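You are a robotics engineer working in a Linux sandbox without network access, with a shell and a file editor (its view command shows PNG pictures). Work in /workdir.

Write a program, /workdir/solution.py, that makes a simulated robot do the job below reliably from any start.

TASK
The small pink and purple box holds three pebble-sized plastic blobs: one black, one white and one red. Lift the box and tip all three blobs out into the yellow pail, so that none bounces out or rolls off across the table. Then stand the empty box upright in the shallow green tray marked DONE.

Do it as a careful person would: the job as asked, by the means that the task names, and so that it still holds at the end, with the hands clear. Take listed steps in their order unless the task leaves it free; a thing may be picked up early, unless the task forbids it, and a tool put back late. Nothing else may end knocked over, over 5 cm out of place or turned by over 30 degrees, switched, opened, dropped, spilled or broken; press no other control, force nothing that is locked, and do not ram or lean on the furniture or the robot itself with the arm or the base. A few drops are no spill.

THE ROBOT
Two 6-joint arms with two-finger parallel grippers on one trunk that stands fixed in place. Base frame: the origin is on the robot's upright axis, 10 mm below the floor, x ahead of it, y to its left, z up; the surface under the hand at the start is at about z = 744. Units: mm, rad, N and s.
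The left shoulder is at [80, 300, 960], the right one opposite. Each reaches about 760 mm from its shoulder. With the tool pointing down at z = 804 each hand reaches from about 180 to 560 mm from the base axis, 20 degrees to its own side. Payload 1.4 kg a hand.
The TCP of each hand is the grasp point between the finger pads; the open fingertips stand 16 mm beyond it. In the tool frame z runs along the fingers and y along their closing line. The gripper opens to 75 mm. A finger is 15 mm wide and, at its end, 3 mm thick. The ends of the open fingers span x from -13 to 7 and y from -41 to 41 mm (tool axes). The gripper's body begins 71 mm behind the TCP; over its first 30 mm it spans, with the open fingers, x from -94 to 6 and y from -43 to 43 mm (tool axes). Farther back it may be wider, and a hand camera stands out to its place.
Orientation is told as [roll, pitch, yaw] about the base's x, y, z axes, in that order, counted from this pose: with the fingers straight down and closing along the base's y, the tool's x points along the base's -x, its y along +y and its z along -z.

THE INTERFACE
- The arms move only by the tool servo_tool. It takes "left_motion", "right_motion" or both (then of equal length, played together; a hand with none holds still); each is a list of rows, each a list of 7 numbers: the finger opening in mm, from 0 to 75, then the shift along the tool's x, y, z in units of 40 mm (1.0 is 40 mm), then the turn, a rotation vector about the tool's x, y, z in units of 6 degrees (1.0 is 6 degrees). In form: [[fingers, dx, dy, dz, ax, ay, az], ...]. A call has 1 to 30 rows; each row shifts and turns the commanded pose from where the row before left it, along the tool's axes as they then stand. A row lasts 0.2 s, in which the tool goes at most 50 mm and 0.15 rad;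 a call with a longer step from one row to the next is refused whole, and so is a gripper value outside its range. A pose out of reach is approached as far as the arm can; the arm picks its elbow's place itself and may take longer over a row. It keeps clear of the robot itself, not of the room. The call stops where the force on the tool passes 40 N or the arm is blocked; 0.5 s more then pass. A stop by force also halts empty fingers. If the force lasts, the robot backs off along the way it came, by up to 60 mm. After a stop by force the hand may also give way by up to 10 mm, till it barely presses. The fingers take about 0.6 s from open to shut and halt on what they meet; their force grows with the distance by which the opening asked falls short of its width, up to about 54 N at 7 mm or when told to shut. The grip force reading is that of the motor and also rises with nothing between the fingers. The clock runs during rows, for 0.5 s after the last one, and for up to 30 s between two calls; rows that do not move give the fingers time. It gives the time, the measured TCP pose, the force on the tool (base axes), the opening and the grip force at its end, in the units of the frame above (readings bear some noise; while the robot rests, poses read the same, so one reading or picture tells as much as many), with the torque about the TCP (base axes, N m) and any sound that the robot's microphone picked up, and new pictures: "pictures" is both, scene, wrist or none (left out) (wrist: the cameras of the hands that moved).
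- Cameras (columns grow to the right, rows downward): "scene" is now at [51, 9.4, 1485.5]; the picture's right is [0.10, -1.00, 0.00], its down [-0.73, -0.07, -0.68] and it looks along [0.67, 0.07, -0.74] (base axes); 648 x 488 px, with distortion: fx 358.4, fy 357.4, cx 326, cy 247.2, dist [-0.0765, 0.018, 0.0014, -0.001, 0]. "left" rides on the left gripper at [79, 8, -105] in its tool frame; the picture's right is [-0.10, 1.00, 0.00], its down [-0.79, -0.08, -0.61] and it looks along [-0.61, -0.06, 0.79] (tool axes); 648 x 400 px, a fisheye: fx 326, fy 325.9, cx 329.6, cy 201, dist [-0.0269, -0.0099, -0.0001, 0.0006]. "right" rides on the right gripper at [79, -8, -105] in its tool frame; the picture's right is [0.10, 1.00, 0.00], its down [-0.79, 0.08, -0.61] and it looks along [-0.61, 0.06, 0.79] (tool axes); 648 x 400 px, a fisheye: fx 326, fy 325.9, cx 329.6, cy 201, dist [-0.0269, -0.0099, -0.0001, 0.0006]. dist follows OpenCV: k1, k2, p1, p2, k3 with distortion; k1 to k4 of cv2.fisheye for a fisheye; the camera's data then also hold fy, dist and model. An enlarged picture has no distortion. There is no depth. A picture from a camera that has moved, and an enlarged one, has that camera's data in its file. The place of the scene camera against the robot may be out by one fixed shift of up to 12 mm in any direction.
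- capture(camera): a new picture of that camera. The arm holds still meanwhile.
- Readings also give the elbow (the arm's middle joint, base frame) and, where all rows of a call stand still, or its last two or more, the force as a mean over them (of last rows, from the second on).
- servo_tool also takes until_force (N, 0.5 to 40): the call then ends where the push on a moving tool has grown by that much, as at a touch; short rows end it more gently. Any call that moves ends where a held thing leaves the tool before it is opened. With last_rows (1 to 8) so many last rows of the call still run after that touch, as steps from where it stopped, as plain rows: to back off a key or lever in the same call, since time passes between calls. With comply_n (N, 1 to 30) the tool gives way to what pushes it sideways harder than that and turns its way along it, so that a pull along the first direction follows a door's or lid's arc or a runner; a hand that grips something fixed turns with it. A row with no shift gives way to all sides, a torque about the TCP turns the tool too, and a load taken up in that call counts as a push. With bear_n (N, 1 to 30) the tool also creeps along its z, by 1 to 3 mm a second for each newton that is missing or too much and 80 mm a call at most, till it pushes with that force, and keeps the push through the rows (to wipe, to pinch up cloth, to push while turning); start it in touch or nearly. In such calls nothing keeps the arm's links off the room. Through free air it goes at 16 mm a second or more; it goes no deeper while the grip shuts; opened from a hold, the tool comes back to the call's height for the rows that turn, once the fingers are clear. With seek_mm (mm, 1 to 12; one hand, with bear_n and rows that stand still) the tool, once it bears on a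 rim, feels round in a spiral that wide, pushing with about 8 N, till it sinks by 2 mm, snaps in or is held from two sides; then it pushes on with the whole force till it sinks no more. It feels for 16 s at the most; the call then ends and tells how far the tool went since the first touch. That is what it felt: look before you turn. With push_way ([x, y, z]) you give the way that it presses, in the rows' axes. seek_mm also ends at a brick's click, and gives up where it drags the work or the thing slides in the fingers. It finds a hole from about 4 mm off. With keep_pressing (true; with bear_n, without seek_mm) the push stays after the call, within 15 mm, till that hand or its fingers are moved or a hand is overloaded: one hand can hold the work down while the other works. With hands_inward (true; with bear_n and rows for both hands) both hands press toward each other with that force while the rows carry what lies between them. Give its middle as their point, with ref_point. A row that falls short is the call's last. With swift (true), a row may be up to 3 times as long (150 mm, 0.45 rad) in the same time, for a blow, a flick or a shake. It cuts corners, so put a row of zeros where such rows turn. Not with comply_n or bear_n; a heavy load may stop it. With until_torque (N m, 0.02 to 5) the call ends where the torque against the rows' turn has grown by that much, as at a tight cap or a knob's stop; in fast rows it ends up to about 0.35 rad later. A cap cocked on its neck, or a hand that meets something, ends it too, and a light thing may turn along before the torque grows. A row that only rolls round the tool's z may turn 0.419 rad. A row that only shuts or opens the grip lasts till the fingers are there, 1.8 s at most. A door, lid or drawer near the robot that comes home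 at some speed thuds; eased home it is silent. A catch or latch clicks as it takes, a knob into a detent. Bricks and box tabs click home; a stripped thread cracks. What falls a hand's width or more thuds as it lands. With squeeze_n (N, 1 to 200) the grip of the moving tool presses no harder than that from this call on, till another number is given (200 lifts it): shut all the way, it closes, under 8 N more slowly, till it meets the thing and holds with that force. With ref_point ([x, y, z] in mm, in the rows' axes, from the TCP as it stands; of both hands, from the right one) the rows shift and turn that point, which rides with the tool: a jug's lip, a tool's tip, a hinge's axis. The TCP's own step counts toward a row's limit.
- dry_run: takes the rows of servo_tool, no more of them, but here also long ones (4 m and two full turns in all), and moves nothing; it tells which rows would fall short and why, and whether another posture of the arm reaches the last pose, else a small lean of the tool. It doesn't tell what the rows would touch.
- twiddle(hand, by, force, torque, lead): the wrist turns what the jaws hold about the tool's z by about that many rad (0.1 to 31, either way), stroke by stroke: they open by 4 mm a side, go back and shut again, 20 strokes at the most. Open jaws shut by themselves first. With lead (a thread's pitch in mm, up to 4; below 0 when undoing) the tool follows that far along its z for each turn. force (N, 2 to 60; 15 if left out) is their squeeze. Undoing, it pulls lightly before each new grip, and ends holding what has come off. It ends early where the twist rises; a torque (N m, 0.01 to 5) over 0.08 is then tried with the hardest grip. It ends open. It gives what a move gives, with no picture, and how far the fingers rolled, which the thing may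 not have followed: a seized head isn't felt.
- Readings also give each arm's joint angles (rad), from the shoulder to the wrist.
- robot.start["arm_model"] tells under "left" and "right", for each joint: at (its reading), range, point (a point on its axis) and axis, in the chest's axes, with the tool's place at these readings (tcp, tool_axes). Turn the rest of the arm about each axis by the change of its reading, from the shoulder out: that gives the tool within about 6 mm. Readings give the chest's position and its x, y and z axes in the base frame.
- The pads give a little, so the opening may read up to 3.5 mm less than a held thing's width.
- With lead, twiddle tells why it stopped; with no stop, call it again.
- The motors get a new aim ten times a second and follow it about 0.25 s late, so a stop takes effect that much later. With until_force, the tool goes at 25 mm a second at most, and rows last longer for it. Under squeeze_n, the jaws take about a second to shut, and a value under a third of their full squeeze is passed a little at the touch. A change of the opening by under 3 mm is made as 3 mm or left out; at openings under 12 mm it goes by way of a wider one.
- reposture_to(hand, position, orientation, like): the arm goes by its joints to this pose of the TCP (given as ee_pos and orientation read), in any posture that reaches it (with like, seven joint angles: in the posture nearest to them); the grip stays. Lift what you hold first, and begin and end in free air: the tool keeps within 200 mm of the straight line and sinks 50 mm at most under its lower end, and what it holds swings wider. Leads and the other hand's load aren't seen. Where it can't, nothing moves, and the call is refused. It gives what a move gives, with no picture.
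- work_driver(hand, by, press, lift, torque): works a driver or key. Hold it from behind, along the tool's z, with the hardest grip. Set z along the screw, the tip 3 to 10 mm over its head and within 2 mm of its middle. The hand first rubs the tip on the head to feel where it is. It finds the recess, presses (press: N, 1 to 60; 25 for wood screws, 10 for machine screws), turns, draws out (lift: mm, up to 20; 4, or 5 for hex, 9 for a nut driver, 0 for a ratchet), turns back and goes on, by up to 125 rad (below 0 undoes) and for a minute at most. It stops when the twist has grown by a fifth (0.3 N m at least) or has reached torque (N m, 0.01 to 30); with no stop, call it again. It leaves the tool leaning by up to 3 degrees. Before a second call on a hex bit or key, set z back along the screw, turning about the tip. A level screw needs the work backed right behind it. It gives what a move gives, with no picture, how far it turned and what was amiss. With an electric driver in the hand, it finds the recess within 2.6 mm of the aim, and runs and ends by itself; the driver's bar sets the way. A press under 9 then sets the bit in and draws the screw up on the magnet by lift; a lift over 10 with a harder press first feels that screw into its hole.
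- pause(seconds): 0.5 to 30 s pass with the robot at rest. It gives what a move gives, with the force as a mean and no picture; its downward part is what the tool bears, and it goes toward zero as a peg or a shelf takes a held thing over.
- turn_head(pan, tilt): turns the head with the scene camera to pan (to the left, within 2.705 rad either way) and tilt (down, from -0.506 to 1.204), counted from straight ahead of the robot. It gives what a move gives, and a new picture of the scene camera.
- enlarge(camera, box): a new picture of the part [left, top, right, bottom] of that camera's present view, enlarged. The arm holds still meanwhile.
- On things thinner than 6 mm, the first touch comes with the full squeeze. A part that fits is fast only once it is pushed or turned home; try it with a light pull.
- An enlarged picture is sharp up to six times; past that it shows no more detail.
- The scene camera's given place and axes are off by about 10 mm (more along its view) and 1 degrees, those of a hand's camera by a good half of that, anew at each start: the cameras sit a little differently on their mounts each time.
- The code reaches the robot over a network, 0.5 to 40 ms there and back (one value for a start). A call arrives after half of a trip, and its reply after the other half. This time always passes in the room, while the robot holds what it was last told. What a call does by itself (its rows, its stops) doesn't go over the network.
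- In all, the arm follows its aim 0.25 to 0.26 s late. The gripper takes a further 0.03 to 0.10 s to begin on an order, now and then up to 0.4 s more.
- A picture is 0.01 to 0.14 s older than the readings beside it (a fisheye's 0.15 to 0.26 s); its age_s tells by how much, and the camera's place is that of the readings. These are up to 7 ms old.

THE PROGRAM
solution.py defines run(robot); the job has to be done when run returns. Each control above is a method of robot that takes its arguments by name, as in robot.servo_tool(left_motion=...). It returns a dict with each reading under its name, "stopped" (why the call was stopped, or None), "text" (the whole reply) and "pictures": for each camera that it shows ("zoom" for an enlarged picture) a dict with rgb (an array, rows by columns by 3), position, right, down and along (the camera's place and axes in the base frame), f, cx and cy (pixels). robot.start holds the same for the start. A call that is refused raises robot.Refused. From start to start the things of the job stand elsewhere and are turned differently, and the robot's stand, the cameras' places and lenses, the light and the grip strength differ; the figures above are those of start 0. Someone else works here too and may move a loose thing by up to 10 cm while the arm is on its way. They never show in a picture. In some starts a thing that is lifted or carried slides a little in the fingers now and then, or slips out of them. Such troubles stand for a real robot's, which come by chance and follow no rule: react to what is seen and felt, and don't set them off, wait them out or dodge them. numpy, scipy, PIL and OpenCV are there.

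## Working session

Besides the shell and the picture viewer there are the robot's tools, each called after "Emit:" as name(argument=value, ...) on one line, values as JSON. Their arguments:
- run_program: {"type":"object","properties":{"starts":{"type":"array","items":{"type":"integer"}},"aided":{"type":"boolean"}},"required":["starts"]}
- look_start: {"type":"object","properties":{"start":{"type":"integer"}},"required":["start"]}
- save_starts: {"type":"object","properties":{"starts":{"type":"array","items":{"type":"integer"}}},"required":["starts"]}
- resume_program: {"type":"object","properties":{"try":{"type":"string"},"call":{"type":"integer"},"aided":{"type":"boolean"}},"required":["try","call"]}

Start 0 reads:
time_s: 0.0
left_ee_pos: [396.7, 300.8, 885.6]
left_orientation: [-0.007, 0.0, 0.0]
left_force: [-0.6, 0.7, -0.4]
left_wrist_torque: [-0.01, -0.01, 0.01]
left_opening: 74.9
left_grasp_force: 0.1
left_joint angles: [-0.005, 0.464, 0.0, 1.628, 1.049, 1.564, -0.005]
left_elbow: [198.0, 301.0, 1196.1]
right_ee_pos: [397.8, -303.5, 884.4]
right_orientation: [-0.009, -0.003, -0.001]
right_force: [-0.5, 0.6, 0.3]
right_wrist_torque: [-0.02, -0.03, -0.02]
right_opening: 74.9
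right_grasp_force: 0.1
right_joint angles: [-0.005, 0.466, 0.0, 1.63, 1.042, 1.58, -0.005]
right_elbow: [198.8, -301.1, 1196.0]
chest position: [0.0, -0.1, 960.1]
chest axes: [[1.0, 0.0, 0.0], [0.0, 1.0, 0.0], [0.0, 0.0, 1.0]]
head pan, tilt: [0.096, 0.829]
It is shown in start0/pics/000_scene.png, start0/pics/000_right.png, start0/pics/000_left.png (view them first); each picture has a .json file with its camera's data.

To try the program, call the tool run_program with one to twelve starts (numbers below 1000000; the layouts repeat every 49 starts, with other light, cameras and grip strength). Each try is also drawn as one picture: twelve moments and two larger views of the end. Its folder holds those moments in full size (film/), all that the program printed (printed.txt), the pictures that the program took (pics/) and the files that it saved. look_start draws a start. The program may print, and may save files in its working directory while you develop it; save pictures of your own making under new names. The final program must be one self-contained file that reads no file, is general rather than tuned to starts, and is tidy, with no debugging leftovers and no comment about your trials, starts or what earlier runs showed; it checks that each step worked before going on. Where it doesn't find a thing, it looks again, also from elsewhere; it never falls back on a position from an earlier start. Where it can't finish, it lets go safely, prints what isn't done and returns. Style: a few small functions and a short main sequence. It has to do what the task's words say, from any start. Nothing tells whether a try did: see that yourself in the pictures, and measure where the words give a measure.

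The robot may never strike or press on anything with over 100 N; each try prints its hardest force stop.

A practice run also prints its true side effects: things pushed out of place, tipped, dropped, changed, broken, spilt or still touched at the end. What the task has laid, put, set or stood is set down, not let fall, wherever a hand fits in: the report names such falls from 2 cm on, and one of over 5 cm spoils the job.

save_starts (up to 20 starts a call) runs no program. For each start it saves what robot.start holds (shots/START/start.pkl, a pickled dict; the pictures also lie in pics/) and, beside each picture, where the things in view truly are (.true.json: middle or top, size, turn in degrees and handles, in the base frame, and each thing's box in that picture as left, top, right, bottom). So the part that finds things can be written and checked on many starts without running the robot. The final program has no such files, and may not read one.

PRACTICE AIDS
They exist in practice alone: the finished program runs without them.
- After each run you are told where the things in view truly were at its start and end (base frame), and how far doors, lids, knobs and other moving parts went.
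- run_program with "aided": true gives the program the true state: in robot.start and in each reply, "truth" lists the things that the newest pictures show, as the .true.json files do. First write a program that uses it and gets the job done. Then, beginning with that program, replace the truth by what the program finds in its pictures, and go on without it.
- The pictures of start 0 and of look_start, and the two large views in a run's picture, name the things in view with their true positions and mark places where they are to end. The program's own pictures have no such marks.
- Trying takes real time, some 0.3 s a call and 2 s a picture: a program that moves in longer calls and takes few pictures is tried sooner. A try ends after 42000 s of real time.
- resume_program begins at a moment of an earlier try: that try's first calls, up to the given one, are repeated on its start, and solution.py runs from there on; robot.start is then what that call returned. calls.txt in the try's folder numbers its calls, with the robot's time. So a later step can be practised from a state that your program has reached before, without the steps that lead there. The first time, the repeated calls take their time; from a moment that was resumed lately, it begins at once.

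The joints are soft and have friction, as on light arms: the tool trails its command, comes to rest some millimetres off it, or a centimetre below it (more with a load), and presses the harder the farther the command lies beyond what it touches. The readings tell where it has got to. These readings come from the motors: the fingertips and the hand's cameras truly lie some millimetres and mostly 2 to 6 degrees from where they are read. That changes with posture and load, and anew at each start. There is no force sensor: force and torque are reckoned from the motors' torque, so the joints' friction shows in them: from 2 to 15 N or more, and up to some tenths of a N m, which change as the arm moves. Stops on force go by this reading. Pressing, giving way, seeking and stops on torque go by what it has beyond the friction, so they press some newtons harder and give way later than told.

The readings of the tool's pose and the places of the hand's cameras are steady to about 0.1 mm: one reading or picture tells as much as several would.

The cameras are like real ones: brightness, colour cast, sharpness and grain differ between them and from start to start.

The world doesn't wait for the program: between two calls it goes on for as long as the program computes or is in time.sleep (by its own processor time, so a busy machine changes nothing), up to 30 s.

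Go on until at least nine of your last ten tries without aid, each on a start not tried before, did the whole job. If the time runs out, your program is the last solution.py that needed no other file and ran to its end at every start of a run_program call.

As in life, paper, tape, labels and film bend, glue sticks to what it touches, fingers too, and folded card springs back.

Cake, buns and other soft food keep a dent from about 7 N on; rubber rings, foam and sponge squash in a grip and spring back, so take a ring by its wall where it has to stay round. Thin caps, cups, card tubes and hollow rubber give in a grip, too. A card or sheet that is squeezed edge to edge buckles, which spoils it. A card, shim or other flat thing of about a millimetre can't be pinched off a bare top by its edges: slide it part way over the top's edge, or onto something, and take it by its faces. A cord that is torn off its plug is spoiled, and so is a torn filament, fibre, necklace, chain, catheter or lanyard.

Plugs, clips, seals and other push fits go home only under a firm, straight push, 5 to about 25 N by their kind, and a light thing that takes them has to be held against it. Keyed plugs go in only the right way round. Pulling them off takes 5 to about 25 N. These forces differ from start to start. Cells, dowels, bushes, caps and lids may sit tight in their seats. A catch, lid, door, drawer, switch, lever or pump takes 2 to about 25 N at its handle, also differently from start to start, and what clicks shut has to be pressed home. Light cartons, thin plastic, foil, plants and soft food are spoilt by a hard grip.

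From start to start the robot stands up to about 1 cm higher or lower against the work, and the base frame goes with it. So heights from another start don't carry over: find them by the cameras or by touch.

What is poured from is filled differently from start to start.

```bash
cd /workdir && ls -laR . | head -50 && cat start0/pics/*.json
```

```text
.:
total 16
drwxr-xr-x  4 agent agent 4096 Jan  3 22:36 .
drwxr-xr-x 22 root  root  4096 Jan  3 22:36 ..
drwxr-xr-x  2 agent agent 4096 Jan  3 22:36 pics
drwxr-xr-x  3 agent agent 4096 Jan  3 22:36 start0

./pics:
total 8
drwxr-xr-x 2 agent agent 4096 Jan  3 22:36 .
drwxr-xr-x 4 agent agent 4096 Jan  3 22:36 ..

./start0:
total 12
drwxr-xr-x 3 agent agent 4096 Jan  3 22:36 .
drwxr-xr-x 4 agent agent 4096 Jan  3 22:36 ..
drwxr-xr-x 2 agent agent 4096 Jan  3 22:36 pics

./start0/pics:
total 1172
drwxr-xr-x 2 agent agent   4096 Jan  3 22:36 .
drwxr-xr-x 3 agent agent   4096 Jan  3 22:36 ..
-rw-r--r-- 1 agent agent    273 Jan  1  1970 000_left.json
-rw-r--r-- 1 agent agent 346739 Jan  1  1970 000_left.png
-rw-r--r-- 1 agent agent    275 Jan  1  1970 000_right.json
-rw-r--r-- 1 agent agent 351462 Jan  1  1970 000_right.png
-rw-r--r-- 1 agent agent    270 Jan  1  1970 000_scene.json
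-rw-r--r-- 1 agent agent 479204 Jan  1  1970 000_scene.png
{"position": [317.7, 309.1, 989.5], "right": [0.0964, 0.9953, -0.0073], "down": [0.7865, -0.0718, 0.6134], "along": [0.61, -0.0649, -0.7898], "f": 326.0, "cx": 329.6, "cy": 201.0, "fy": 325.9, "dist": [-0.0269, -0.0099, -0.0001, 0.0006], "model": "fisheye", "age_s": 0.205}{"position": [317.1, -310.3, 989.1], "right": [-0.0965, 0.9953, -0.0089], "down": [0.7841, 0.0815, 0.6152], "along": [0.6131, 0.0524, -0.7883], "f": 326.0, "cx": 329.6, "cy": 201.0, "fy": 325.9, "dist": [-0.0269, -0.0099, -0.0001, 0.0006], "model": "fisheye", "age_s": 0.238}{"position": [51.0, 9.4, 1485.5], "right": [0.0964, -0.9953, 0.0], "down": [-0.7341, -0.0711, -0.6753], "along": [0.6722, 0.0651, -0.7375], "f": 358.4, "cx": 326.0, "cy": 247.2, "fy": 357.4, "dist": [-0.0765, 0.018, 0.0014, -0.001, 0], "model": "radial", "age_s": 0.111}
```

View /workdir/start0/pics/000_scene.png

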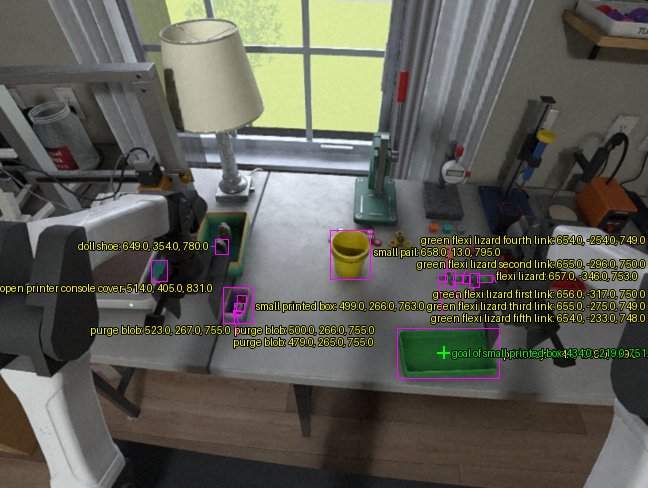

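View /workdir/start0/pics/000_right.png

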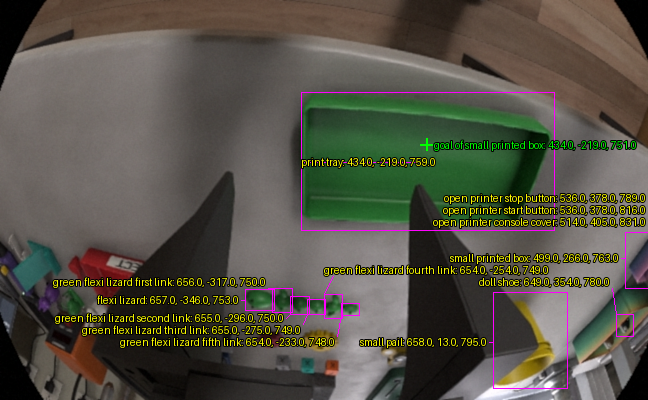

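View /workdir/start0/pics/000_left.png

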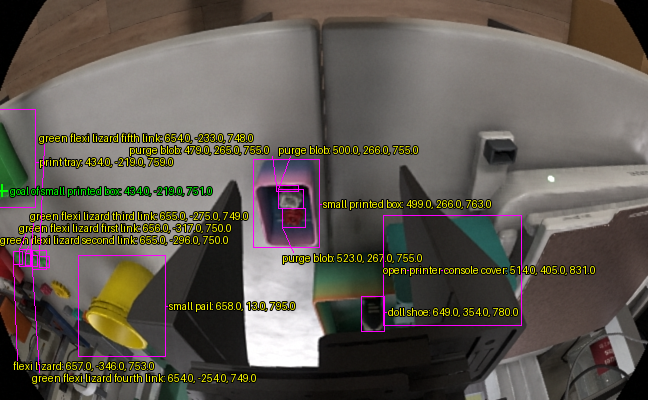

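Emit:
save_starts(starts=[0,1,2,3,4,5,6,7,8,9,10,11,12,13,14,15,16,17,18,19])

```text
shots/0: start.pkl, pics/000_scene.true.json, pics/000_right.true.json, pics/000_left.true.json
shots/1: start.pkl, pics/000_scene.true.json, pics/000_right.true.json, pics/000_left.true.json
shots/2: start.pkl, pics/000_scene.true.json, pics/000_right.true.json, pics/000_left.true.json
shots/3: start.pkl, pics/000_scene.true.json, pics/000_right.true.json, pics/000_left.true.json
shots/4: start.pkl, pics/000_scene.true.json, pics/000_right.true.json, pics/000_left.true.json
shots/5: start.pkl, pics/000_scene.true.json, pics/000_right.true.json, pics/000_left.true.json
shots/6: start.pkl, pics/000_scene.true.json, pics/000_right.true.json, pics/000_left.true.json
shots/7: start.pkl, pics/000_scene.true.json, pics/000_right.true.json, pics/000_left.true.json
shots/8: start.pkl, pics/000_scene.true.json, pics/000_right.true.json, pics/000_left.true.json
shots/9: start.pkl, pics/000_scene.true.json, pics/000_right.true.json, pics/000_left.true.json
shots/10: start.pkl, pics/000_scene.true.json, pics/000_right.true.json, pics/000_left.true.json
shots/11: start.pkl, pics/000_scene.true.json, pics/000_right.true.json, pics/000_left.true.json
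shots/12: start.pkl, pics/000_scene.true.json, pics/000_right.true.json, pics/000_left.true.json
shots/13: start.pkl, pics/000_scene.true.json, pics/000_right.true.json, pics/000_left.true.json
shots/14: start.pkl, pics/000_scene.true.json, pics/000_right.true.json, pics/000_left.true.json
shots/15: start.pkl, pics/000_scene.true.json, pics/000_right.true.json, pics/000_left.true.json
shots/16: start.pkl, pics/000_scene.true.json, pics/000_right.true.json, pics/000_left.true.json
shots/17: start.pkl, pics/000_scene.true.json, pics/000_right.true.json, pics/000_left.true.json
shots/18: start.pkl, pics/000_scene.true.json, pics/000_right.true.json, pics/000_left.true.json
shots/19: start.pkl, pics/000_scene.true.json, pics/000_right.true.json, pics/000_left.true.json
```

```bash
cd /workdir && ls -R shots | head -40; nproc; free -g; python3 -c "import cv2, scipy, numpy, sys; print(cv2.__version__, scipy.__version__, numpy.__version__, sys.version)"; pip list 2>/dev/null
```

```text
shots:
0
1
10
11
12
13
14
15
16
17
18
19
2
3
4
5
6
7
8
9

shots/0:
pics
start.pkl

shots/0/pics:
000_left.json
000_left.png
000_left.true.json
000_right.json
000_right.png
000_right.true.json
000_scene.json
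000_scene.png
000_scene.true.json

shots/1:
pics
start.pkl
2
               total        used        free      shared  buff/cache   available
Mem:               3           0           3           0           0           3
Swap:              0           0           0
4.12.0 1.16.1 2.3.5 3.13.15 (main, Aug  5 2026, 12:25:43) [GCC 15.3.0]
```

Emit:
save_starts(starts=[20,21,22,23,24,25,26,27,28,29,30,31,32,33,34,35,36,37,38])

```text
shots/20: start.pkl, pics/000_scene.true.json, pics/000_right.true.json, pics/000_left.true.json
shots/21: start.pkl, pics/000_scene.true.json, pics/000_right.true.json, pics/000_left.true.json
shots/22: start.pkl, pics/000_scene.true.json, pics/000_right.true.json, pics/000_left.true.json
shots/23: start.pkl, pics/000_scene.true.json, pics/000_right.true.json, pics/000_left.true.json
shots/24: start.pkl, pics/000_scene.true.json, pics/000_right.true.json, pics/000_left.true.json
shots/25: start.pkl, pics/000_scene.true.json, pics/000_right.true.json, pics/000_left.true.json
shots/26: start.pkl, pics/000_scene.true.json, pics/000_right.true.json, pics/000_left.true.json
shots/27: start.pkl, pics/000_scene.true.json, pics/000_right.true.json, pics/000_left.true.json
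shots/28: start.pkl, pics/000_scene.true.json, pics/000_right.true.json, pics/000_left.true.json
shots/29: start.pkl, pics/000_scene.true.json, pics/000_right.true.json, pics/000_left.true.json
shots/30: start.pkl, pics/000_scene.true.json, pics/000_right.true.json, pics/000_left.true.json
shots/31: start.pkl, pics/000_scene.true.json, pics/000_right.true.json, pics/000_left.true.json
shots/32: start.pkl, pics/000_scene.true.json, pics/000_right.true.json, pics/000_left.true.json
shots/33: start.pkl, pics/000_scene.true.json, pics/000_right.true.json, pics/000_left.true.json
shots/34: start.pkl, pics/000_scene.true.json, pics/000_right.true.json, pics/000_left.true.json
shots/35: start.pkl, pics/000_scene.true.json, pics/000_right.true.json, pics/000_left.true.json
shots/36: start.pkl, pics/000_scene.true.json, pics/000_right.true.json, pics/000_left.true.json
shots/37: start.pkl, pics/000_scene.true.json, pics/000_right.true.json, pics/000_left.true.json
shots/38: start.pkl, pics/000_scene.true.json, pics/000_right.true.json, pics/000_left.true.json
```

```bash
cd /workdir && cat shots/0/pics/000_scene.true.json; echo; cat shots/0/pics/000_left.true.json; python3 -c "
import pickle
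d=pickle.load(open('shots/0/start.pkl','rb'))
for k,v in d.items():
    if k=='pictures':
        for c,p in v.items(): print(c,{a:(b if a!='rgb' else b.shape) for a,b in p.items()})
    else: print(k,repr(v))
"
```

```text
{"time_s": 0.0, "things": [{"name": "small printed box", "centre": [499.0, 266.0, 763.0], "size": [76.0, 50.0, 38.0], "yaw": 2.0, "tilt": 0, "foot_top_z": [744.0, 782.0], "box": [223, 287, 252, 323]}, {"name": "small pail", "centre": [658.0, 13.0, 795.0], "size": [92.0, 88.0, 100.0], "yaw": 116.0, "tilt": 0, "foot_top_z": [744.0, 845.0], "box": [330, 230, 370, 279]}, {"name": "purge blob", "centre": [500.0, 266.0, 755.0], "size": [19.0, 20.0, 14.0], "yaw": -88.0, "tilt": 0, "foot_top_z": [748.0, 762.0], "box": [234, 303, 244, 311]}, {"name": "purge blob", "centre": [523.0, 267.0, 755.0], "size": [19.0, 20.0, 14.0], "yaw": -88.0, "tilt": 0, "foot_top_z": [748.0, 762.0], "box": [237, 295, 246, 303]}, {"name": "purge blob", "centre": [479.0, 265.0, 755.0], "size": [19.0, 20.0, 14.0], "yaw": -88.0, "tilt": 0, "foot_top_z": [748.0, 762.0], "box": [233, 310, 241, 314]}, {"name": "print tray", "centre": [434.0, -219.0, 759.0], "size": [200.0, 100.0, 30.0], "yaw": 98.0, "tilt": 0, "foot_top_z": [744.0, 774.0], "box": [397, 328, 499, 378]}, {"name": "open printer console cover", "centre": [514.0, 405.0, 831.0], "handles": [[514.0, 359.0, 819.0]], "moves": "turns", "axis": [-0.1, 1.0, 0.0], "pivot": [546.0, 408.0, 860.0], "now": -0.0, "shut_open": [0.0, 150.0], "box": [151, 260, 167, 281]}, {"name": "open printer start button", "centre": [536.0, 378.0, 816.0], "handles": [[533.0, 378.0, 816.0]], "moves": "slides", "axis": [1.0, 0.1, 0.0], "now": -0.0, "shut_open": [0.0, 3.0]}, {"name": "open printer stop button", "centre": [536.0, 378.0, 789.0], "handles": [[533.0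, 378.0, 789.0]], "moves": "slides", "axis": [1.0, 0.1, 0.0], "now": -0.0, "shut_open": [0.0, 3.0]}, {"name": "doll shoe", "centre": [649.0, 354.0, 780.0], "size": [27.0, 26.0, 64.0], "yaw": -88.0, "tilt": 0, "foot_top_z": [748.0, 812.0], "box": [215, 239, 228, 254]}, {"name": "green flexi lizard second link", "centre": [655.0, -296.0, 750.0], "moves": "turns", "axis": [0.0, 0.0, 1.0], "pivot": [656.0, -307.0, 749.0], "now": -0.0, "shut_open": [0.0, 28.0], "box": [462, 275, 470, 283]}, {"name": "green flexi lizard first link", "centre": [656.0, -317.0, 750.0], "moves": "turns", "axis": [0.0, 0.0, 1.0], "pivot": [656.0, -328.0, 749.0], "now": 0.0, "shut_open": [0.0, 28.0], "box": [469, 273, 479, 287]}, {"name": "green flexi lizard third link", "centre": [655.0, -275.0, 749.0], "moves": "turns", "axis": [0.0, 0.0, 1.0], "pivot": [655.0, -286.0, 750.0], "now": -0.0, "shut_open": [0.0, 28.0], "box": [453, 275, 463, 282]}, {"name": "flexi lizard", "centre": [657.0, -346.0, 753.0], "size": [35.0, 25.0, 17.0], "yaw": -88.0, "tilt": 0, "foot_top_z": [744.0, 761.0], "box": [477, 275, 492, 282]}, {"name": "green flexi lizard fourth link", "centre": [654.0, -254.0, 749.0], "moves": "turns", "axis": [0.0, 0.0, 1.0], "pivot": [655.0, -265.0, 750.0], "now": 0.0, "shut_open": [0.0, 28.0], "box": [445, 271, 455, 286]}, {"name": "green flexi lizard fifth link", "centre": [654.0, -233.0, 748.0], "moves": "turns", "axis": [0.0, 0.0, 1.0], "pivot": [654.0, -244.0, 750.0], "now": -0.0, "shut_open": [0.0, 28.0], "box": [438, 275, 447, 281]}]}
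{"time_s": 0.0, "things": [{"name": "small printed box", "centre": [499.0, 266.0, 763.0], "size": [76.0, 50.0, 38.0], "yaw": 2.0, "tilt": 0, "foot_top_z": [744.0, 782.0], "box": [253, 159, 319, 247]}, {"name": "small pail", "centre": [658.0, 13.0, 795.0], "size": [92.0, 88.0, 100.0], "yaw": 116.0, "tilt": 0, "foot_top_z": [744.0, 845.0], "box": [78, 255, 165, 356]}, {"name": "purge blob", "centre": [500.0, 266.0, 755.0], "size": [19.0, 20.0, 14.0], "yaw": -88.0, "tilt": 0, "foot_top_z": [748.0, 762.0], "box": [278, 189, 303, 208]}, {"name": "purge blob", "centre": [523.0, 267.0, 755.0], "size": [19.0, 20.0, 14.0], "yaw": -88.0, "tilt": 0, "foot_top_z": [748.0, 762.0], "box": [282, 208, 305, 227]}, {"name": "purge blob", "centre": [479.0, 265.0, 755.0], "size": [19.0, 20.0, 14.0], "yaw": -88.0, "tilt": 0, "foot_top_z": [748.0, 762.0], "box": [276, 185, 298, 191]}, {"name": "print tray", "centre": [434.0, -219.0, 759.0], "size": [200.0, 100.0, 30.0], "yaw": 98.0, "tilt": 0, "foot_top_z": [744.0, 774.0], "box": [-22, 109, 35, 207]}, {"name": "open printer console cover", "centre": [514.0, 405.0, 831.0], "handles": [[514.0, 359.0, 819.0]], "moves": "turns", "axis": [-0.1, 1.0, 0.0], "pivot": [546.0, 408.0, 860.0], "now": -0.0, "shut_open": [0.0, 150.0], "box": [383, 215, 521, 325]}, {"name": "open printer start button", "centre": [536.0, 378.0, 816.0], "handles": [[533.0, 378.0, 816.0]], "moves": "slides", "axis": [1.0, 0.1, 0.0], "now": -0.0, "shut_open": [0.0, 3.0]}, {"name": "open printer stop button", "centre": [536.0, 378.0, 789.0], "handles": [[533.0, 378.0, 789.0]], "moves": "slides", "axis": [1.0, 0.1, 0.0], "now": -0.0, "shut_open": [0.0, 3.0]}, {"name": "doll shoe", "centre": [649.0, 354.0, 780.0], "size": [27.0, 26.0, 64.0], "yaw": -88.0, "tilt": 0, "foot_top_z":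 [748.0, 812.0], "box": [361, 296, 384, 331]}, {"name": "green flexi lizard second link", "centre": [655.0, -296.0, 750.0], "moves": "turns", "axis": [0.0, 0.0, 1.0], "pivot": [656.0, -307.0, 749.0], "now": -0.0, "shut_open": [0.0, 28.0], "box": [25, 253, 32, 265]}, {"name": "green flexi lizard first link", "centre": [656.0, -317.0, 750.0], "moves": "turns", "axis": [0.0, 0.0, 1.0], "pivot": [656.0, -328.0, 749.0], "now": 0.0, "shut_open": [0.0, 28.0], "box": [19, 249, 31, 266]}, {"name": "green flexi lizard third link", "centre": [655.0, -275.0, 749.0], "moves": "turns", "axis": [0.0, 0.0, 1.0], "pivot": [655.0, -286.0, 750.0], "now": -0.0, "shut_open": [0.0, 28.0], "box": [30, 255, 37, 266]}, {"name": "flexi lizard", "centre": [657.0, -346.0, 753.0], "size": [35.0, 25.0, 17.0], "yaw": -88.0, "tilt": 0, "foot_top_z": [744.0, 761.0], "box": [13, 251, 22, 264]}, {"name": "green flexi lizard fourth link", "centre": [654.0, -254.0, 749.0], "moves": "turns", "axis": [0.0, 0.0, 1.0], "pivot": [655.0, -265.0, 750.0], "now": 0.0, "shut_open": [0.0, 28.0], "box": [32, 250, 46, 269]}, {"name": "green flexi lizard fifth link", "centre": [654.0, -233.0, 748.0], "moves": "turns", "axis": [0.0, 0.0, 1.0], "pivot": [654.0, -244.0, 750.0], "now": -0.0, "shut_open": [0.0, 28.0], "box": [39, 256, 49, 267]}]}stopped None
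text 'time_s: 0.0\nleft_ee_pos: [396.7, 300.8, 885.6]\nleft_orientation: [-0.007, 0.0, 0.0]\nleft_force: [-0.6, 0.7, -0.4]\nleft_wrist_torque: [-0.01, -0.01, 0.01]\nleft_opening: 74.9\nleft_grasp_force: 0.1\nleft_joint angles: [-0.005, 0.464, 0.0, 1.628, 1.049, 1.564, -0.005]\nleft_elbow: [198.0, 301.0, 1196.1]\nright_ee_pos: [397.8, -303.5, 884.4]\nright_orientation: [-0.009, -0.003, -0.001]\nright_force: [-0.5, 0.6, 0.3]\nright_wrist_torque: [-0.02, -0.03, -0.02]\nright_opening: 74.9\nright_grasp_force: 0.1\nright_joint angles: [-0.005, 0.466, 0.0, 1.63, 1.042, 1.58, -0.005]\nright_elbow: [198.8, -301.1, 1196.0]\nchest position: [0.0, -0.1, 960.1]\nchest axes: [[1.0, 0.0, 0.0], [0.0, 1.0, 0.0], [0.0, 0.0, 1.0]]\nhead pan, tilt: [0.096, 0.829]'
time_s 0.0
left_ee_pos [396.7, 300.8, 885.6]
left_orientation [-0.007, 0.0, 0.0]
left_force [-0.6, 0.7, -0.4]
left_wrist_torque [-0.01, -0.01, 0.01]
left_opening 74.9
left_grasp_force 0.1
left_joint angles [-0.005, 0.464, 0.0, 1.628, 1.049, 1.564, -0.005]
left_elbow [198.0, 301.0, 1196.1]
right_ee_pos [397.8, -303.5, 884.4]
right_orientation [-0.009, -0.003, -0.001]
right_force [-0.5, 0.6, 0.3]
right_wrist_torque [-0.02, -0.03, -0.02]
right_opening 74.9
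right_grasp_force 0.1
right_joint angles [-0.005, 0.466, 0.0, 1.63, 1.042, 1.58, -0.005]
right_elbow [198.8, -301.1, 1196.0]
chest position [0.0, -0.1, 960.1]
chest axes [[1.0, 0.0, 0.0], [0.0, 1.0, 0.0], [0.0, 0.0, 1.0]]
head pan, tilt [0.096, 0.829]
scene {'position': array([  51. ,    9.4, 1485.5]), 'right': array([ 0.0964, -0.9953,  0.    ]), 'down': array([-0.7341, -0.0711, -0.6753]), 'along': array([ 0.6722,  0.0651, -0.7375]), 'f': 358.4, 'cx': 326.0, 'cy': 247.2, 'fy': 357.4, 'dist': array([-0.0765,  0.018 ,  0.0014, -0.001 ,  0.    ]), 'model': 'radial', 'age_s': 0.111, 'rgb': (488, 648, 3)}
right {'position': array([ 317.1, -310.3,  989.1]), 'right': array([-0.0965,  0.9953, -0.0089]), 'down': array([0.7841, 0.0815, 0.6152]), 'along': array([ 0.6131,  0.0524, -0.7883]), 'f': 326.0, 'cx': 329.6, 'cy': 201.0, 'fy': 325.9, 'dist': array([-0.0269, -0.0099, -0.0001,  0.0006]), 'model': 'fisheye', 'age_s': 0.238, 'rgb': (400, 648, 3)}
left {'position': array([317.7, 309.1, 989.5]), 'right': array([ 0.0964,  0.9953, -0.0073]), 'down': array([ 0.7865, -0.0718,  0.6134]), 'along': array([ 0.61  , -0.0649, -0.7898]), 'f': 326.0, 'cx': 329.6, 'cy': 201.0, 'fy': 325.9, 'dist': array([-0.0269, -0.0099, -0.0001,  0.0006]), 'model': 'fisheye', 'age_s': 0.205, 'rgb': (400, 648, 3)}
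arm_model {'left': {'at': [-0.00506, 0.46443, 0.0, 1.62769, 1.04929, 1.56382, -0.00454], 'range': [[-2.58309, 3.01942], [-1.53589, 2.05949], [0.0, 0.0], [0.03491, 3.05433], [-1.53589, 1.53589], [0.03491, 3.10669], [-2.05949, 2.05949]], 'point': [[60.0, 300.0, -40.9], [80.0, 300.1, 0.0], [80.0, 300.1, 0.0], [198.3, 300.7, 236.0], [440.6, 301.9, 166.0], [480.1, 302.2, 92.0], [440.6, 301.7, 56.7]], 'axis': [[0.0, 0.0, -1.0], [-0.0051, 1.0, 0.0], [0.0, 0.0, 0.0], [-0.0051, 1.0, 0.0], [-0.0051, 1.0, 0.0], [1.0, 0.0051, 0.0002], [-0.0003, 0.007, 1.0]], 'slides': [False, False, False, False, False, False, False], 'tcp': [396.7, 300.8, -74.3], 'tool_axes': [[-1.0, -0.0005, -0.0003], [-0.0005, 1.0, -0.007], [0.0003, -0.007, -1.0]]}, 'right': {'at': [-0.00559, 0.46653, 0.0, 1.62961, 1.04126, 1.57917, -0.00454], 'range': [[-2.58309, 3.01942], [-1.53589, 2.05949], [0.0, 0.0], [0.03491, 3.05433], [-1.53589, 1.53589], [0.03491, 3.10669], [-2.05949, 2.05949]], 'point': [[60.0, -300.0, -40.9], [80.0, -300.1, 0.0], [80.0, -300.1, 0.0], [198.7, -300.8, 235.8], [440.8, -302.1, 164.9], [480.6, -302.4, 91.0], [441.2, -302.5, 55.6]], 'axis': [[0.0, 0.0, 1.0], [0.0057, 1.0, 0.0], [0.0, 0.0, 0.0], [0.0057, 1.0, 0.0], [0.0057, 1.0, 0.0], [-1.0, 0.0057, -0.0042], [0.0042, -0.0085, -1.0]], 'slides': [False, False, False, False, False, False, False], 'tcp': [397.8, -303.5, -75.6], 'tool_axes': [[-1.0, 0.0012, -0.0042], [0.0012, 1.0, -0.0084], [0.0042, -0.0085, -1.0]]}}
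```

Emit:
save_starts(starts=[39,40,41,42,43,44,45,46,47,48])

```text
shots/39: start.pkl, pics/000_scene.true.json, pics/000_right.true.json, pics/000_left.true.json
shots/40: start.pkl, pics/000_scene.true.json, pics/000_right.true.json, pics/000_left.true.json
shots/41: start.pkl, pics/000_scene.true.json, pics/000_right.true.json, pics/000_left.true.json
shots/42: start.pkl, pics/000_scene.true.json, pics/000_right.true.json, pics/000_left.true.json
shots/43: start.pkl, pics/000_scene.true.json, pics/000_right.true.json, pics/000_left.true.json
shots/44: start.pkl, pics/000_scene.true.json, pics/000_right.true.json, pics/000_left.true.json
shots/45: start.pkl, pics/000_scene.true.json, pics/000_right.true.json, pics/000_left.true.json
shots/46: start.pkl, pics/000_scene.true.json, pics/000_right.true.json, pics/000_left.true.json
shots/47: start.pkl, pics/000_scene.true.json, pics/000_right.true.json, pics/000_left.true.json
shots/48: start.pkl, pics/000_scene.true.json, pics/000_right.true.json, pics/000_left.true.json
```

```bash
cd /workdir && mkdir -p dev && cat > dev/common.py <<'E'
import json,pickle,os,numpy as np
def truth(s):
    T={}
    for c in ('scene','left','right'):
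        for t in json.load(open(f'/workdir/shots/{s}/pics/000_{c}.true.json'))['things']:
            T.setdefault(t['name'],[])
            if not any(t['centre']==u['centre'] for u in T[t['name']]): T[t['name']].append(t)
    return T
def start(s): return pickle.load(open(f'/workdir/shots/{s}/start.pkl','rb'))
E
cd dev; python3 -c "
from common import *
for s in range(39):
    T=truth(s); d=start(s)
    f=lambda n:(str([int(v) for v in T[n][0]['centre']])+str([int(v) for v in T[n][0]['size']])+str(int(T[n][0]['yaw']))) if n in T else None
    print(s,f('small printed box'),f('small pail'),f('print tray'),len(T.get('purge blob',[])),T['purge blob'][0]['size'] if 'purge blob' in T else '',d['head pan, tilt'],[int(v) for v in d['left_ee_pos']])
"
```

```text
0 [499, 266, 763][76, 50, 38]2 [658, 13, 795][92, 88, 100]116 [434, -219, 759][200, 100, 30]98 3 [19.0, 20.0, 14.0] [0.096, 0.829] [396, 300, 885]
1 [476, 208, 754][76, 50, 38]-5 [618, 102, 785][92, 88, 100]154 [500, -240, 750][200, 100, 30]56 3 [19.0, 20.0, 14.0] [0.185, 0.829] [396, 300, 884]
2 [498, 275, 762][76, 50, 38]-6 [601, 143, 794][92, 88, 100]-124 [372, -241, 758][200, 100, 30]-86 3 [19.0, 20.0, 14.0] [-0.223, 0.969] [398, 301, 885]
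3 [515, 317, 757][76, 50, 38]0 [624, 125, 788][92, 88, 100]-15 [552, -96, 753][200, 100, 30]51 2 [19.0, 20.0, 14.0] [0.353, 0.942] [279, 582, 886]
4 [498, 320, 754][76, 50, 38]-1 [715, 216, 785][92, 88, 100]157 [506, -154, 750][200, 100, 30]69 3 [19.0, 20.0, 14.0] [-0.031, 0.958] [272, 579, 886]
5 [458, 255, 750][76, 50, 38]0 [590, 6, 782][92, 88, 100]23 [507, -136, 746][200, 100, 30]14 3 [19.0, 20.0, 14.0] [0.183, 0.852] [398, 299, 885]
6 [503, 319, 745][76, 50, 38]2 [593, 87, 777][92, 88, 100]-144 [526, -144, 741][200, 100, 30]-79 2 [19.0, 20.0, 14.0] [-0.154, 1.105] [292, 573, 888]
7 [421, 367, 750][76, 50, 38]7 [721, 305, 781][92, 88, 100]-44 [400, -32, 746][200, 100, 30]-52 3 [19.0, 20.0, 14.0] [-0.03, 0.888] [399, 298, 885]
8 [505, 217, 746][76, 50, 38]-4 [723, 108, 777][92, 88, 100]-136 [524, -193, 742][200, 100, 30]123 3 [19.0, 20.0, 14.0] [0.103, 0.894] [393, 299, 888]
9 [543, 209, 753][76, 50, 38]-6 [621, 47, 784][92, 88, 100]-68 [408, -300, 749][200, 100, 30]85 2 [19.0, 20.0, 14.0] [-0.133, 0.846] [393, 301, 890]
10 [421, 309, 750][76, 50, 38]6 [655, 220, 781][92, 88, 100]90 [447, -108, 746][200, 100, 30]44 3 [19.0, 20.0, 14.0] [-0.084, 0.922] [397, 298, 885]
11 [448, 255, 753][76, 50, 38]-1 [555, 89, 784][92, 88, 100]1 [522, -103, 749][200, 100, 30]-159 3 [19.0, 20.0, 14.0] [0.271, 1.065] [397, 297, 884]
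12 [480, 311, 763][76, 50, 38]2 [562, 211, 794][92, 88, 100]-95 [481, -248, 759][200, 100, 30]-156 3 [19.0, 20.0, 14.0] [-0.044, 0.82] [283, 573, 894]
13 [482, 328, 760][76, 50, 38]1 [622, 111, 791][92, 88, 100]26 [558, -100, 756][200, 100, 30]82 3 [19.0, 20.0, 14.0] [-0.047, 0.911] [396, 297, 885]
14 [476, 217, 759][76, 50, 38]-4 [521, 86, 791][92, 88, 100]46 [446, -300, 755][200, 100, 30]-9 3 [19.0, 20.0, 14.0] [-0.12, 0.777] [398, 302, 885]
15 [471, 294, 753][76, 50, 38]2 [545, 140, 785][92, 88, 100]-33 [495, -138, 749][200, 100, 30]-25 3 [19.0, 20.0, 14.0] [-0.173, 0.845] [397, 297, 884]
16 [474, 242, 764][76, 50, 38]0 [548, 13, 795][92, 88, 100]120 [423, -241, 760][200, 100, 30]148 3 [19.0, 20.0, 14.0] [-0.244, 1.079] [398, 300, 884]
17 [433, 322, 753][76, 50, 38]7 [478, 158, 784][92, 88, 100]22 [520, -52, 749][200, 100, 30]61 3 [19.0, 20.0, 14.0] [-0.03, 0.892] [397, 297, 885]
18 [450, 345, 761][76, 50, 38]2 [607, 114, 793][92, 88, 100]-22 [468, -148, 757][200, 100, 30]49 3 [19.0, 20.0, 14.0] [0.073, 0.998] [396, 301, 884]
19 [445, 300, 749][76, 50, 38]6 [564, 77, 780][92, 88, 100]167 [434, -117, 745][200, 100, 30]160 3 [19.0, 20.0, 14.0] [0.157, 1.08] [399, 299, 884]
20 [523, 266, 754][76, 50, 38]0 [574, 45, 785][92, 88, 100]-98 [622, -124, 750][200, 100, 30]-30 3 [19.0, 20.0, 14.0] [-0.042, 0.709] [398, 297, 885]
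21 [527, 247, 760][76, 50, 38]-6 [637, -37, 791][92, 88, 100]-6 [552, -159, 756][200, 100, 30]0 2 [19.0, 20.0, 14.0] [0.396, 1.091] [396, 301, 884]
22 [493, 268, 748][76, 50, 38]0 [598, 18, 779][92, 88, 100]-64 [529, -257, 744][200, 100, 30]103 3 [19.0, 20.0, 14.0] [-0.012, 0.726] [397, 301, 884]
23 [532, 260, 757][76, 50, 38]-6 [583, 159, 789][92, 88, 100]82 [573, -129, 753][200, 100, 30]166 3 [19.0, 20.0, 14.0] [0.15, 1.054] [398, 299, 885]
24 [526, 275, 757][76, 50, 38]1 [582, 182, 789][92, 88, 100]-13 [473, -164, 753][200, 100, 30]-19 3 [19.0, 20.0, 14.0] [0.024, 1.045] [397, 297, 886]
25 [473, 369, 761][76, 50, 38]6 [515, 217, 792][92, 88, 100]18 [512, -128, 757][200, 100, 30]-67 3 [19.0, 20.0, 14.0] [-0.049, 0.834] [397, 299, 885]
26 [491, 257, 755][76, 50, 38]-1 [542, 72, 787][92, 88, 100]110 [594, -148, 751][200, 100, 30]-179 3 [19.0, 20.0, 14.0] [-0.016, 0.73] [398, 298, 884]
27 [479, 366, 754][76, 50, 38]7 [576, 211, 785][92, 88, 100]-93 [567, -128, 750][200, 100, 30]165 3 [19.0, 20.0, 14.0] [0.12, 1.049] [401, 299, 898]
28 [459, 261, 759][76, 50, 38]0 [609, 74, 791][92, 88, 100]-106 [417, -185, 755][200, 100, 30]-127 3 [19.0, 20.0, 14.0] [-0.351, 0.99] [398, 303, 892]
29 [536, 253, 761][76, 50, 38]0 [670, 130, 792][92, 88, 100]-79 [480, -187, 757][200, 100, 30]-11 2 [19.0, 20.0, 14.0] [-0.183, 1.059] [396, 300, 884]
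30 [479, 299, 758][76, 50, 38]4 [592, 203, 789][92, 88, 100]-4 [501, -40, 754][200, 100, 30]100 3 [19.0, 20.0, 14.0] [-0.065, 0.981] [396, 299, 884]
31 [491, 311, 752][76, 50, 38]4 [668, 47, 783][92, 88, 100]125 [456, -132, 748][200, 100, 30]-14 2 [19.0, 20.0, 14.0] [-0.162, 0.862] [294, 565, 887]
32 [440, 302, 757][76, 50, 38]2 [572, 245, 788][92, 88, 100]5 [469, -108, 753][200, 100, 30]77 3 [19.0, 20.0, 14.0] [0.086, 0.833] [397, 300, 885]
33 [472, 225, 758][76, 50, 38]-7 [514, 91, 790][92, 88, 100]-5 [448, -239, 754][200, 100, 30]-136 3 [19.0, 20.0, 14.0] [0.059, 0.956] [396, 301, 884]
34 [543, 240, 753][76, 50, 38]-2 [589, 103, 784][92, 88, 100]5 [556, -191, 749][200, 100, 30]68 2 [19.0, 20.0, 14.0] [0.044, 0.827] [397, 300, 884]
35 [466, 345, 763][76, 50, 38]6 [543, 119, 794][92, 88, 100]125 [525, -221, 759][200, 100, 30]28 3 [19.0, 20.0, 14.0] [0.012, 0.929] [397, 302, 886]
36 [490, 286, 747][76, 50, 38]-5 [627, 50, 779][92, 88, 100]47 [403, -103, 743][200, 100, 30]10 3 [19.0, 20.0, 14.0] [0.248, 1.066] [396, 300, 885]
37 [530, 258, 755][76, 50, 38]0 [623, 61, 787][92, 88, 100]-164 [476, -314, 751][200, 100, 30]88 3 [19.0, 20.0, 14.0] [-0.038, 0.805] [398, 302, 884]
38 [484, 239, 760][76, 50, 38]-1 [551, 47, 791][92, 88, 100]-35 [552, -139, 756][200, 100, 30]-59 3 [19.0, 20.0, 14.0] [-0.075, 0.759] [396, 303, 885]
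```

```bash
cd /workdir/dev; python3 -c "
from common import *
for s in range(39,49):
    T=truth(s); d=start(s)
    f=lambda n:(str([int(v) for v in T[n][0]['centre']])+str([int(v) for v in T[n][0]['size']])+str(int(T[n][0]['yaw']))) if n in T else None
    print(s,f('small printed box'),f('small pail'),f('print tray'),len(T.get('purge blob',[])),T['purge blob'][0]['size'] if 'purge blob' in T else '',d['head pan, tilt'],[int(v) for v in d['left_ee_pos']])
names={}
for s in range(49):
    for n,v in truth(s).items(): names.setdefault(n,[]).append((s,v[0]['centre'],v[0].get('size')))
for n,v in names.items():
    c=np.array([x[1] for x in v]); print(n,len(v),c.min(0),c.max(0),v[0][2])
print([ (s,[int(v) for v in start(s)['right_ee_pos']]) for s in range(49) if abs(start(s)['right_ee_pos'][1]+300)>10])
from PIL import Image
for k in range(0,6):
    M=Image.new('RGB',(648*3,488*3))
    for i in range(9):
        s=k*9+i
        if s<49: M.paste(Image.fromarray(start(s)['pictures']['scene']['rgb']),((i%3)*648,(i//3)*488))
    M.save(f'm{k}.png')
"
```

```text
39 [497, 298, 747][76, 50, 38]2 [615, 213, 778][92, 88, 100]-47 [463, -113, 743][200, 100, 30]7 3 [19.0, 20.0, 14.0] [-0.096, 1.091] [395, 300, 887]
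40 [487, 248, 745][76, 50, 38]1 [598, 164, 776][92, 88, 100]24 [423, -204, 741][200, 100, 30]-151 3 [19.0, 20.0, 14.0] [0.148, 1.042] [395, 297, 889]
41 [509, 310, 758][76, 50, 38]1 [619, 225, 789][92, 88, 100]0 [503, -54, 754][200, 100, 30]-26 2 [19.0, 20.0, 14.0] [-0.115, 0.792] [252, 593, 890]
42 [468, 285, 747][76, 50, 38]4 [557, 48, 778][92, 88, 100]105 [504, -241, 743][200, 100, 30]123 3 [19.0, 20.0, 14.0] [-0.206, 1.031] [400, 302, 903]
43 [465, 310, 752][76, 50, 38]-2 [531, 80, 783][92, 88, 100]-41 [391, -182, 748][200, 100, 30]-89 3 [19.0, 20.0, 14.0] [0.188, 1.094] [397, 298, 884]
44 [509, 347, 758][76, 50, 38]5 [683, 181, 790][92, 88, 100]75 [518, 38, 754][200, 100, 30]131 2 [19.0, 20.0, 14.0] [0.028, 0.785] [243, 600, 886]
45 [467, 326, 753][76, 50, 38]1 [556, 171, 784][92, 88, 100]20 [396, -169, 749][200, 100, 30]25 3 [19.0, 20.0, 14.0] [-0.054, 1.161] [392, 297, 891]
46 [503, 286, 755][76, 50, 38]1 [632, 217, 786][92, 88, 100]-33 [592, -69, 751][200, 100, 30]165 3 [19.0, 20.0, 14.0] [0.089, 0.717] [397, 299, 885]
47 [487, 294, 745][76, 50, 38]1 [569, 128, 776][92, 88, 100]6 [550, -28, 741][200, 100, 30]20 3 [19.0, 20.0, 14.0] [0.403, 1.093] [397, 299, 885]
48 [470, 261, 750][76, 50, 38]-5 [614, 91, 781][92, 88, 100]-115 [416, -154, 746][200, 100, 30]-75 3 [19.0, 20.0, 14.0] [0.239, 1.014] [397, 303, 885]
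small printed box 49 [421. 208. 745.] [543. 369. 764.] [76.0, 50.0, 38.0]
small pail 49 [478. -37. 776.] [723. 305. 795.] [92.0, 88.0, 100.0]
purge blob 49 [421. 207. 737.] [543. 368. 756.] [19.0, 20.0, 14.0]
print tray 49 [ 372. -314.  741.] [622.  38. 760.] [200.0, 100.0, 30.0]
open printer console cover 49 [423. 344. 813.] [576. 508. 831.] None
open printer start button 28 [448. 315. 798.] [594. 482. 816.] None
open printer stop button 31 [448. 315. 771.] [594. 482. 789.] None
doll shoe 34 [563. 275. 762.] [703. 468. 781.] [27.0, 26.0, 64.0]
green flexi lizard second link 49 [ 544. -370.  731.] [ 698. -179.  750.] None
green flexi lizard first link 49 [ 541. -391.  731.] [ 699. -200.  750.] None
green flexi lizard third link 48 [ 546. -349.  730.] [ 696. -158.  749.] None
flexi lizard 48 [ 538. -419.  734.] [ 702. -229.  753.] [35.0, 25.0, 17.0]
green flexi lizard fourth link 46 [ 549. -328.  730.] [ 694. -140.  749.] None
green flexi lizard fifth link 35 [ 552. -307.  729.] [ 692. -143.  748.] None
open printer file dial 9 [516. 360. 785.] [577. 438. 801.] None
build plate 6 [553. 664. 825.] [600. 706. 843.] [264.0, 278.0, 2.0]
open printer bed 6 [560. 665. 811.] [607. 707. 828.] None
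printed tray 15 [592. 327. 759.] [658. 474. 776.] [124.0, 190.0, 62.0]
small pail wire handle 21 [488.  37. 782.] [644. 219. 800.] None
open printer print head 4 [629. 452. 963.] [653. 596. 975.] None
gear wheel 1 [ 750. -215.  747.] [ 750. -215.  747.] [50.0, 49.0, 17.0]
open printer 1 [623. 687. 977.] [623. 687. 977.] [455.0, 444.0, 475.0]
[]
```

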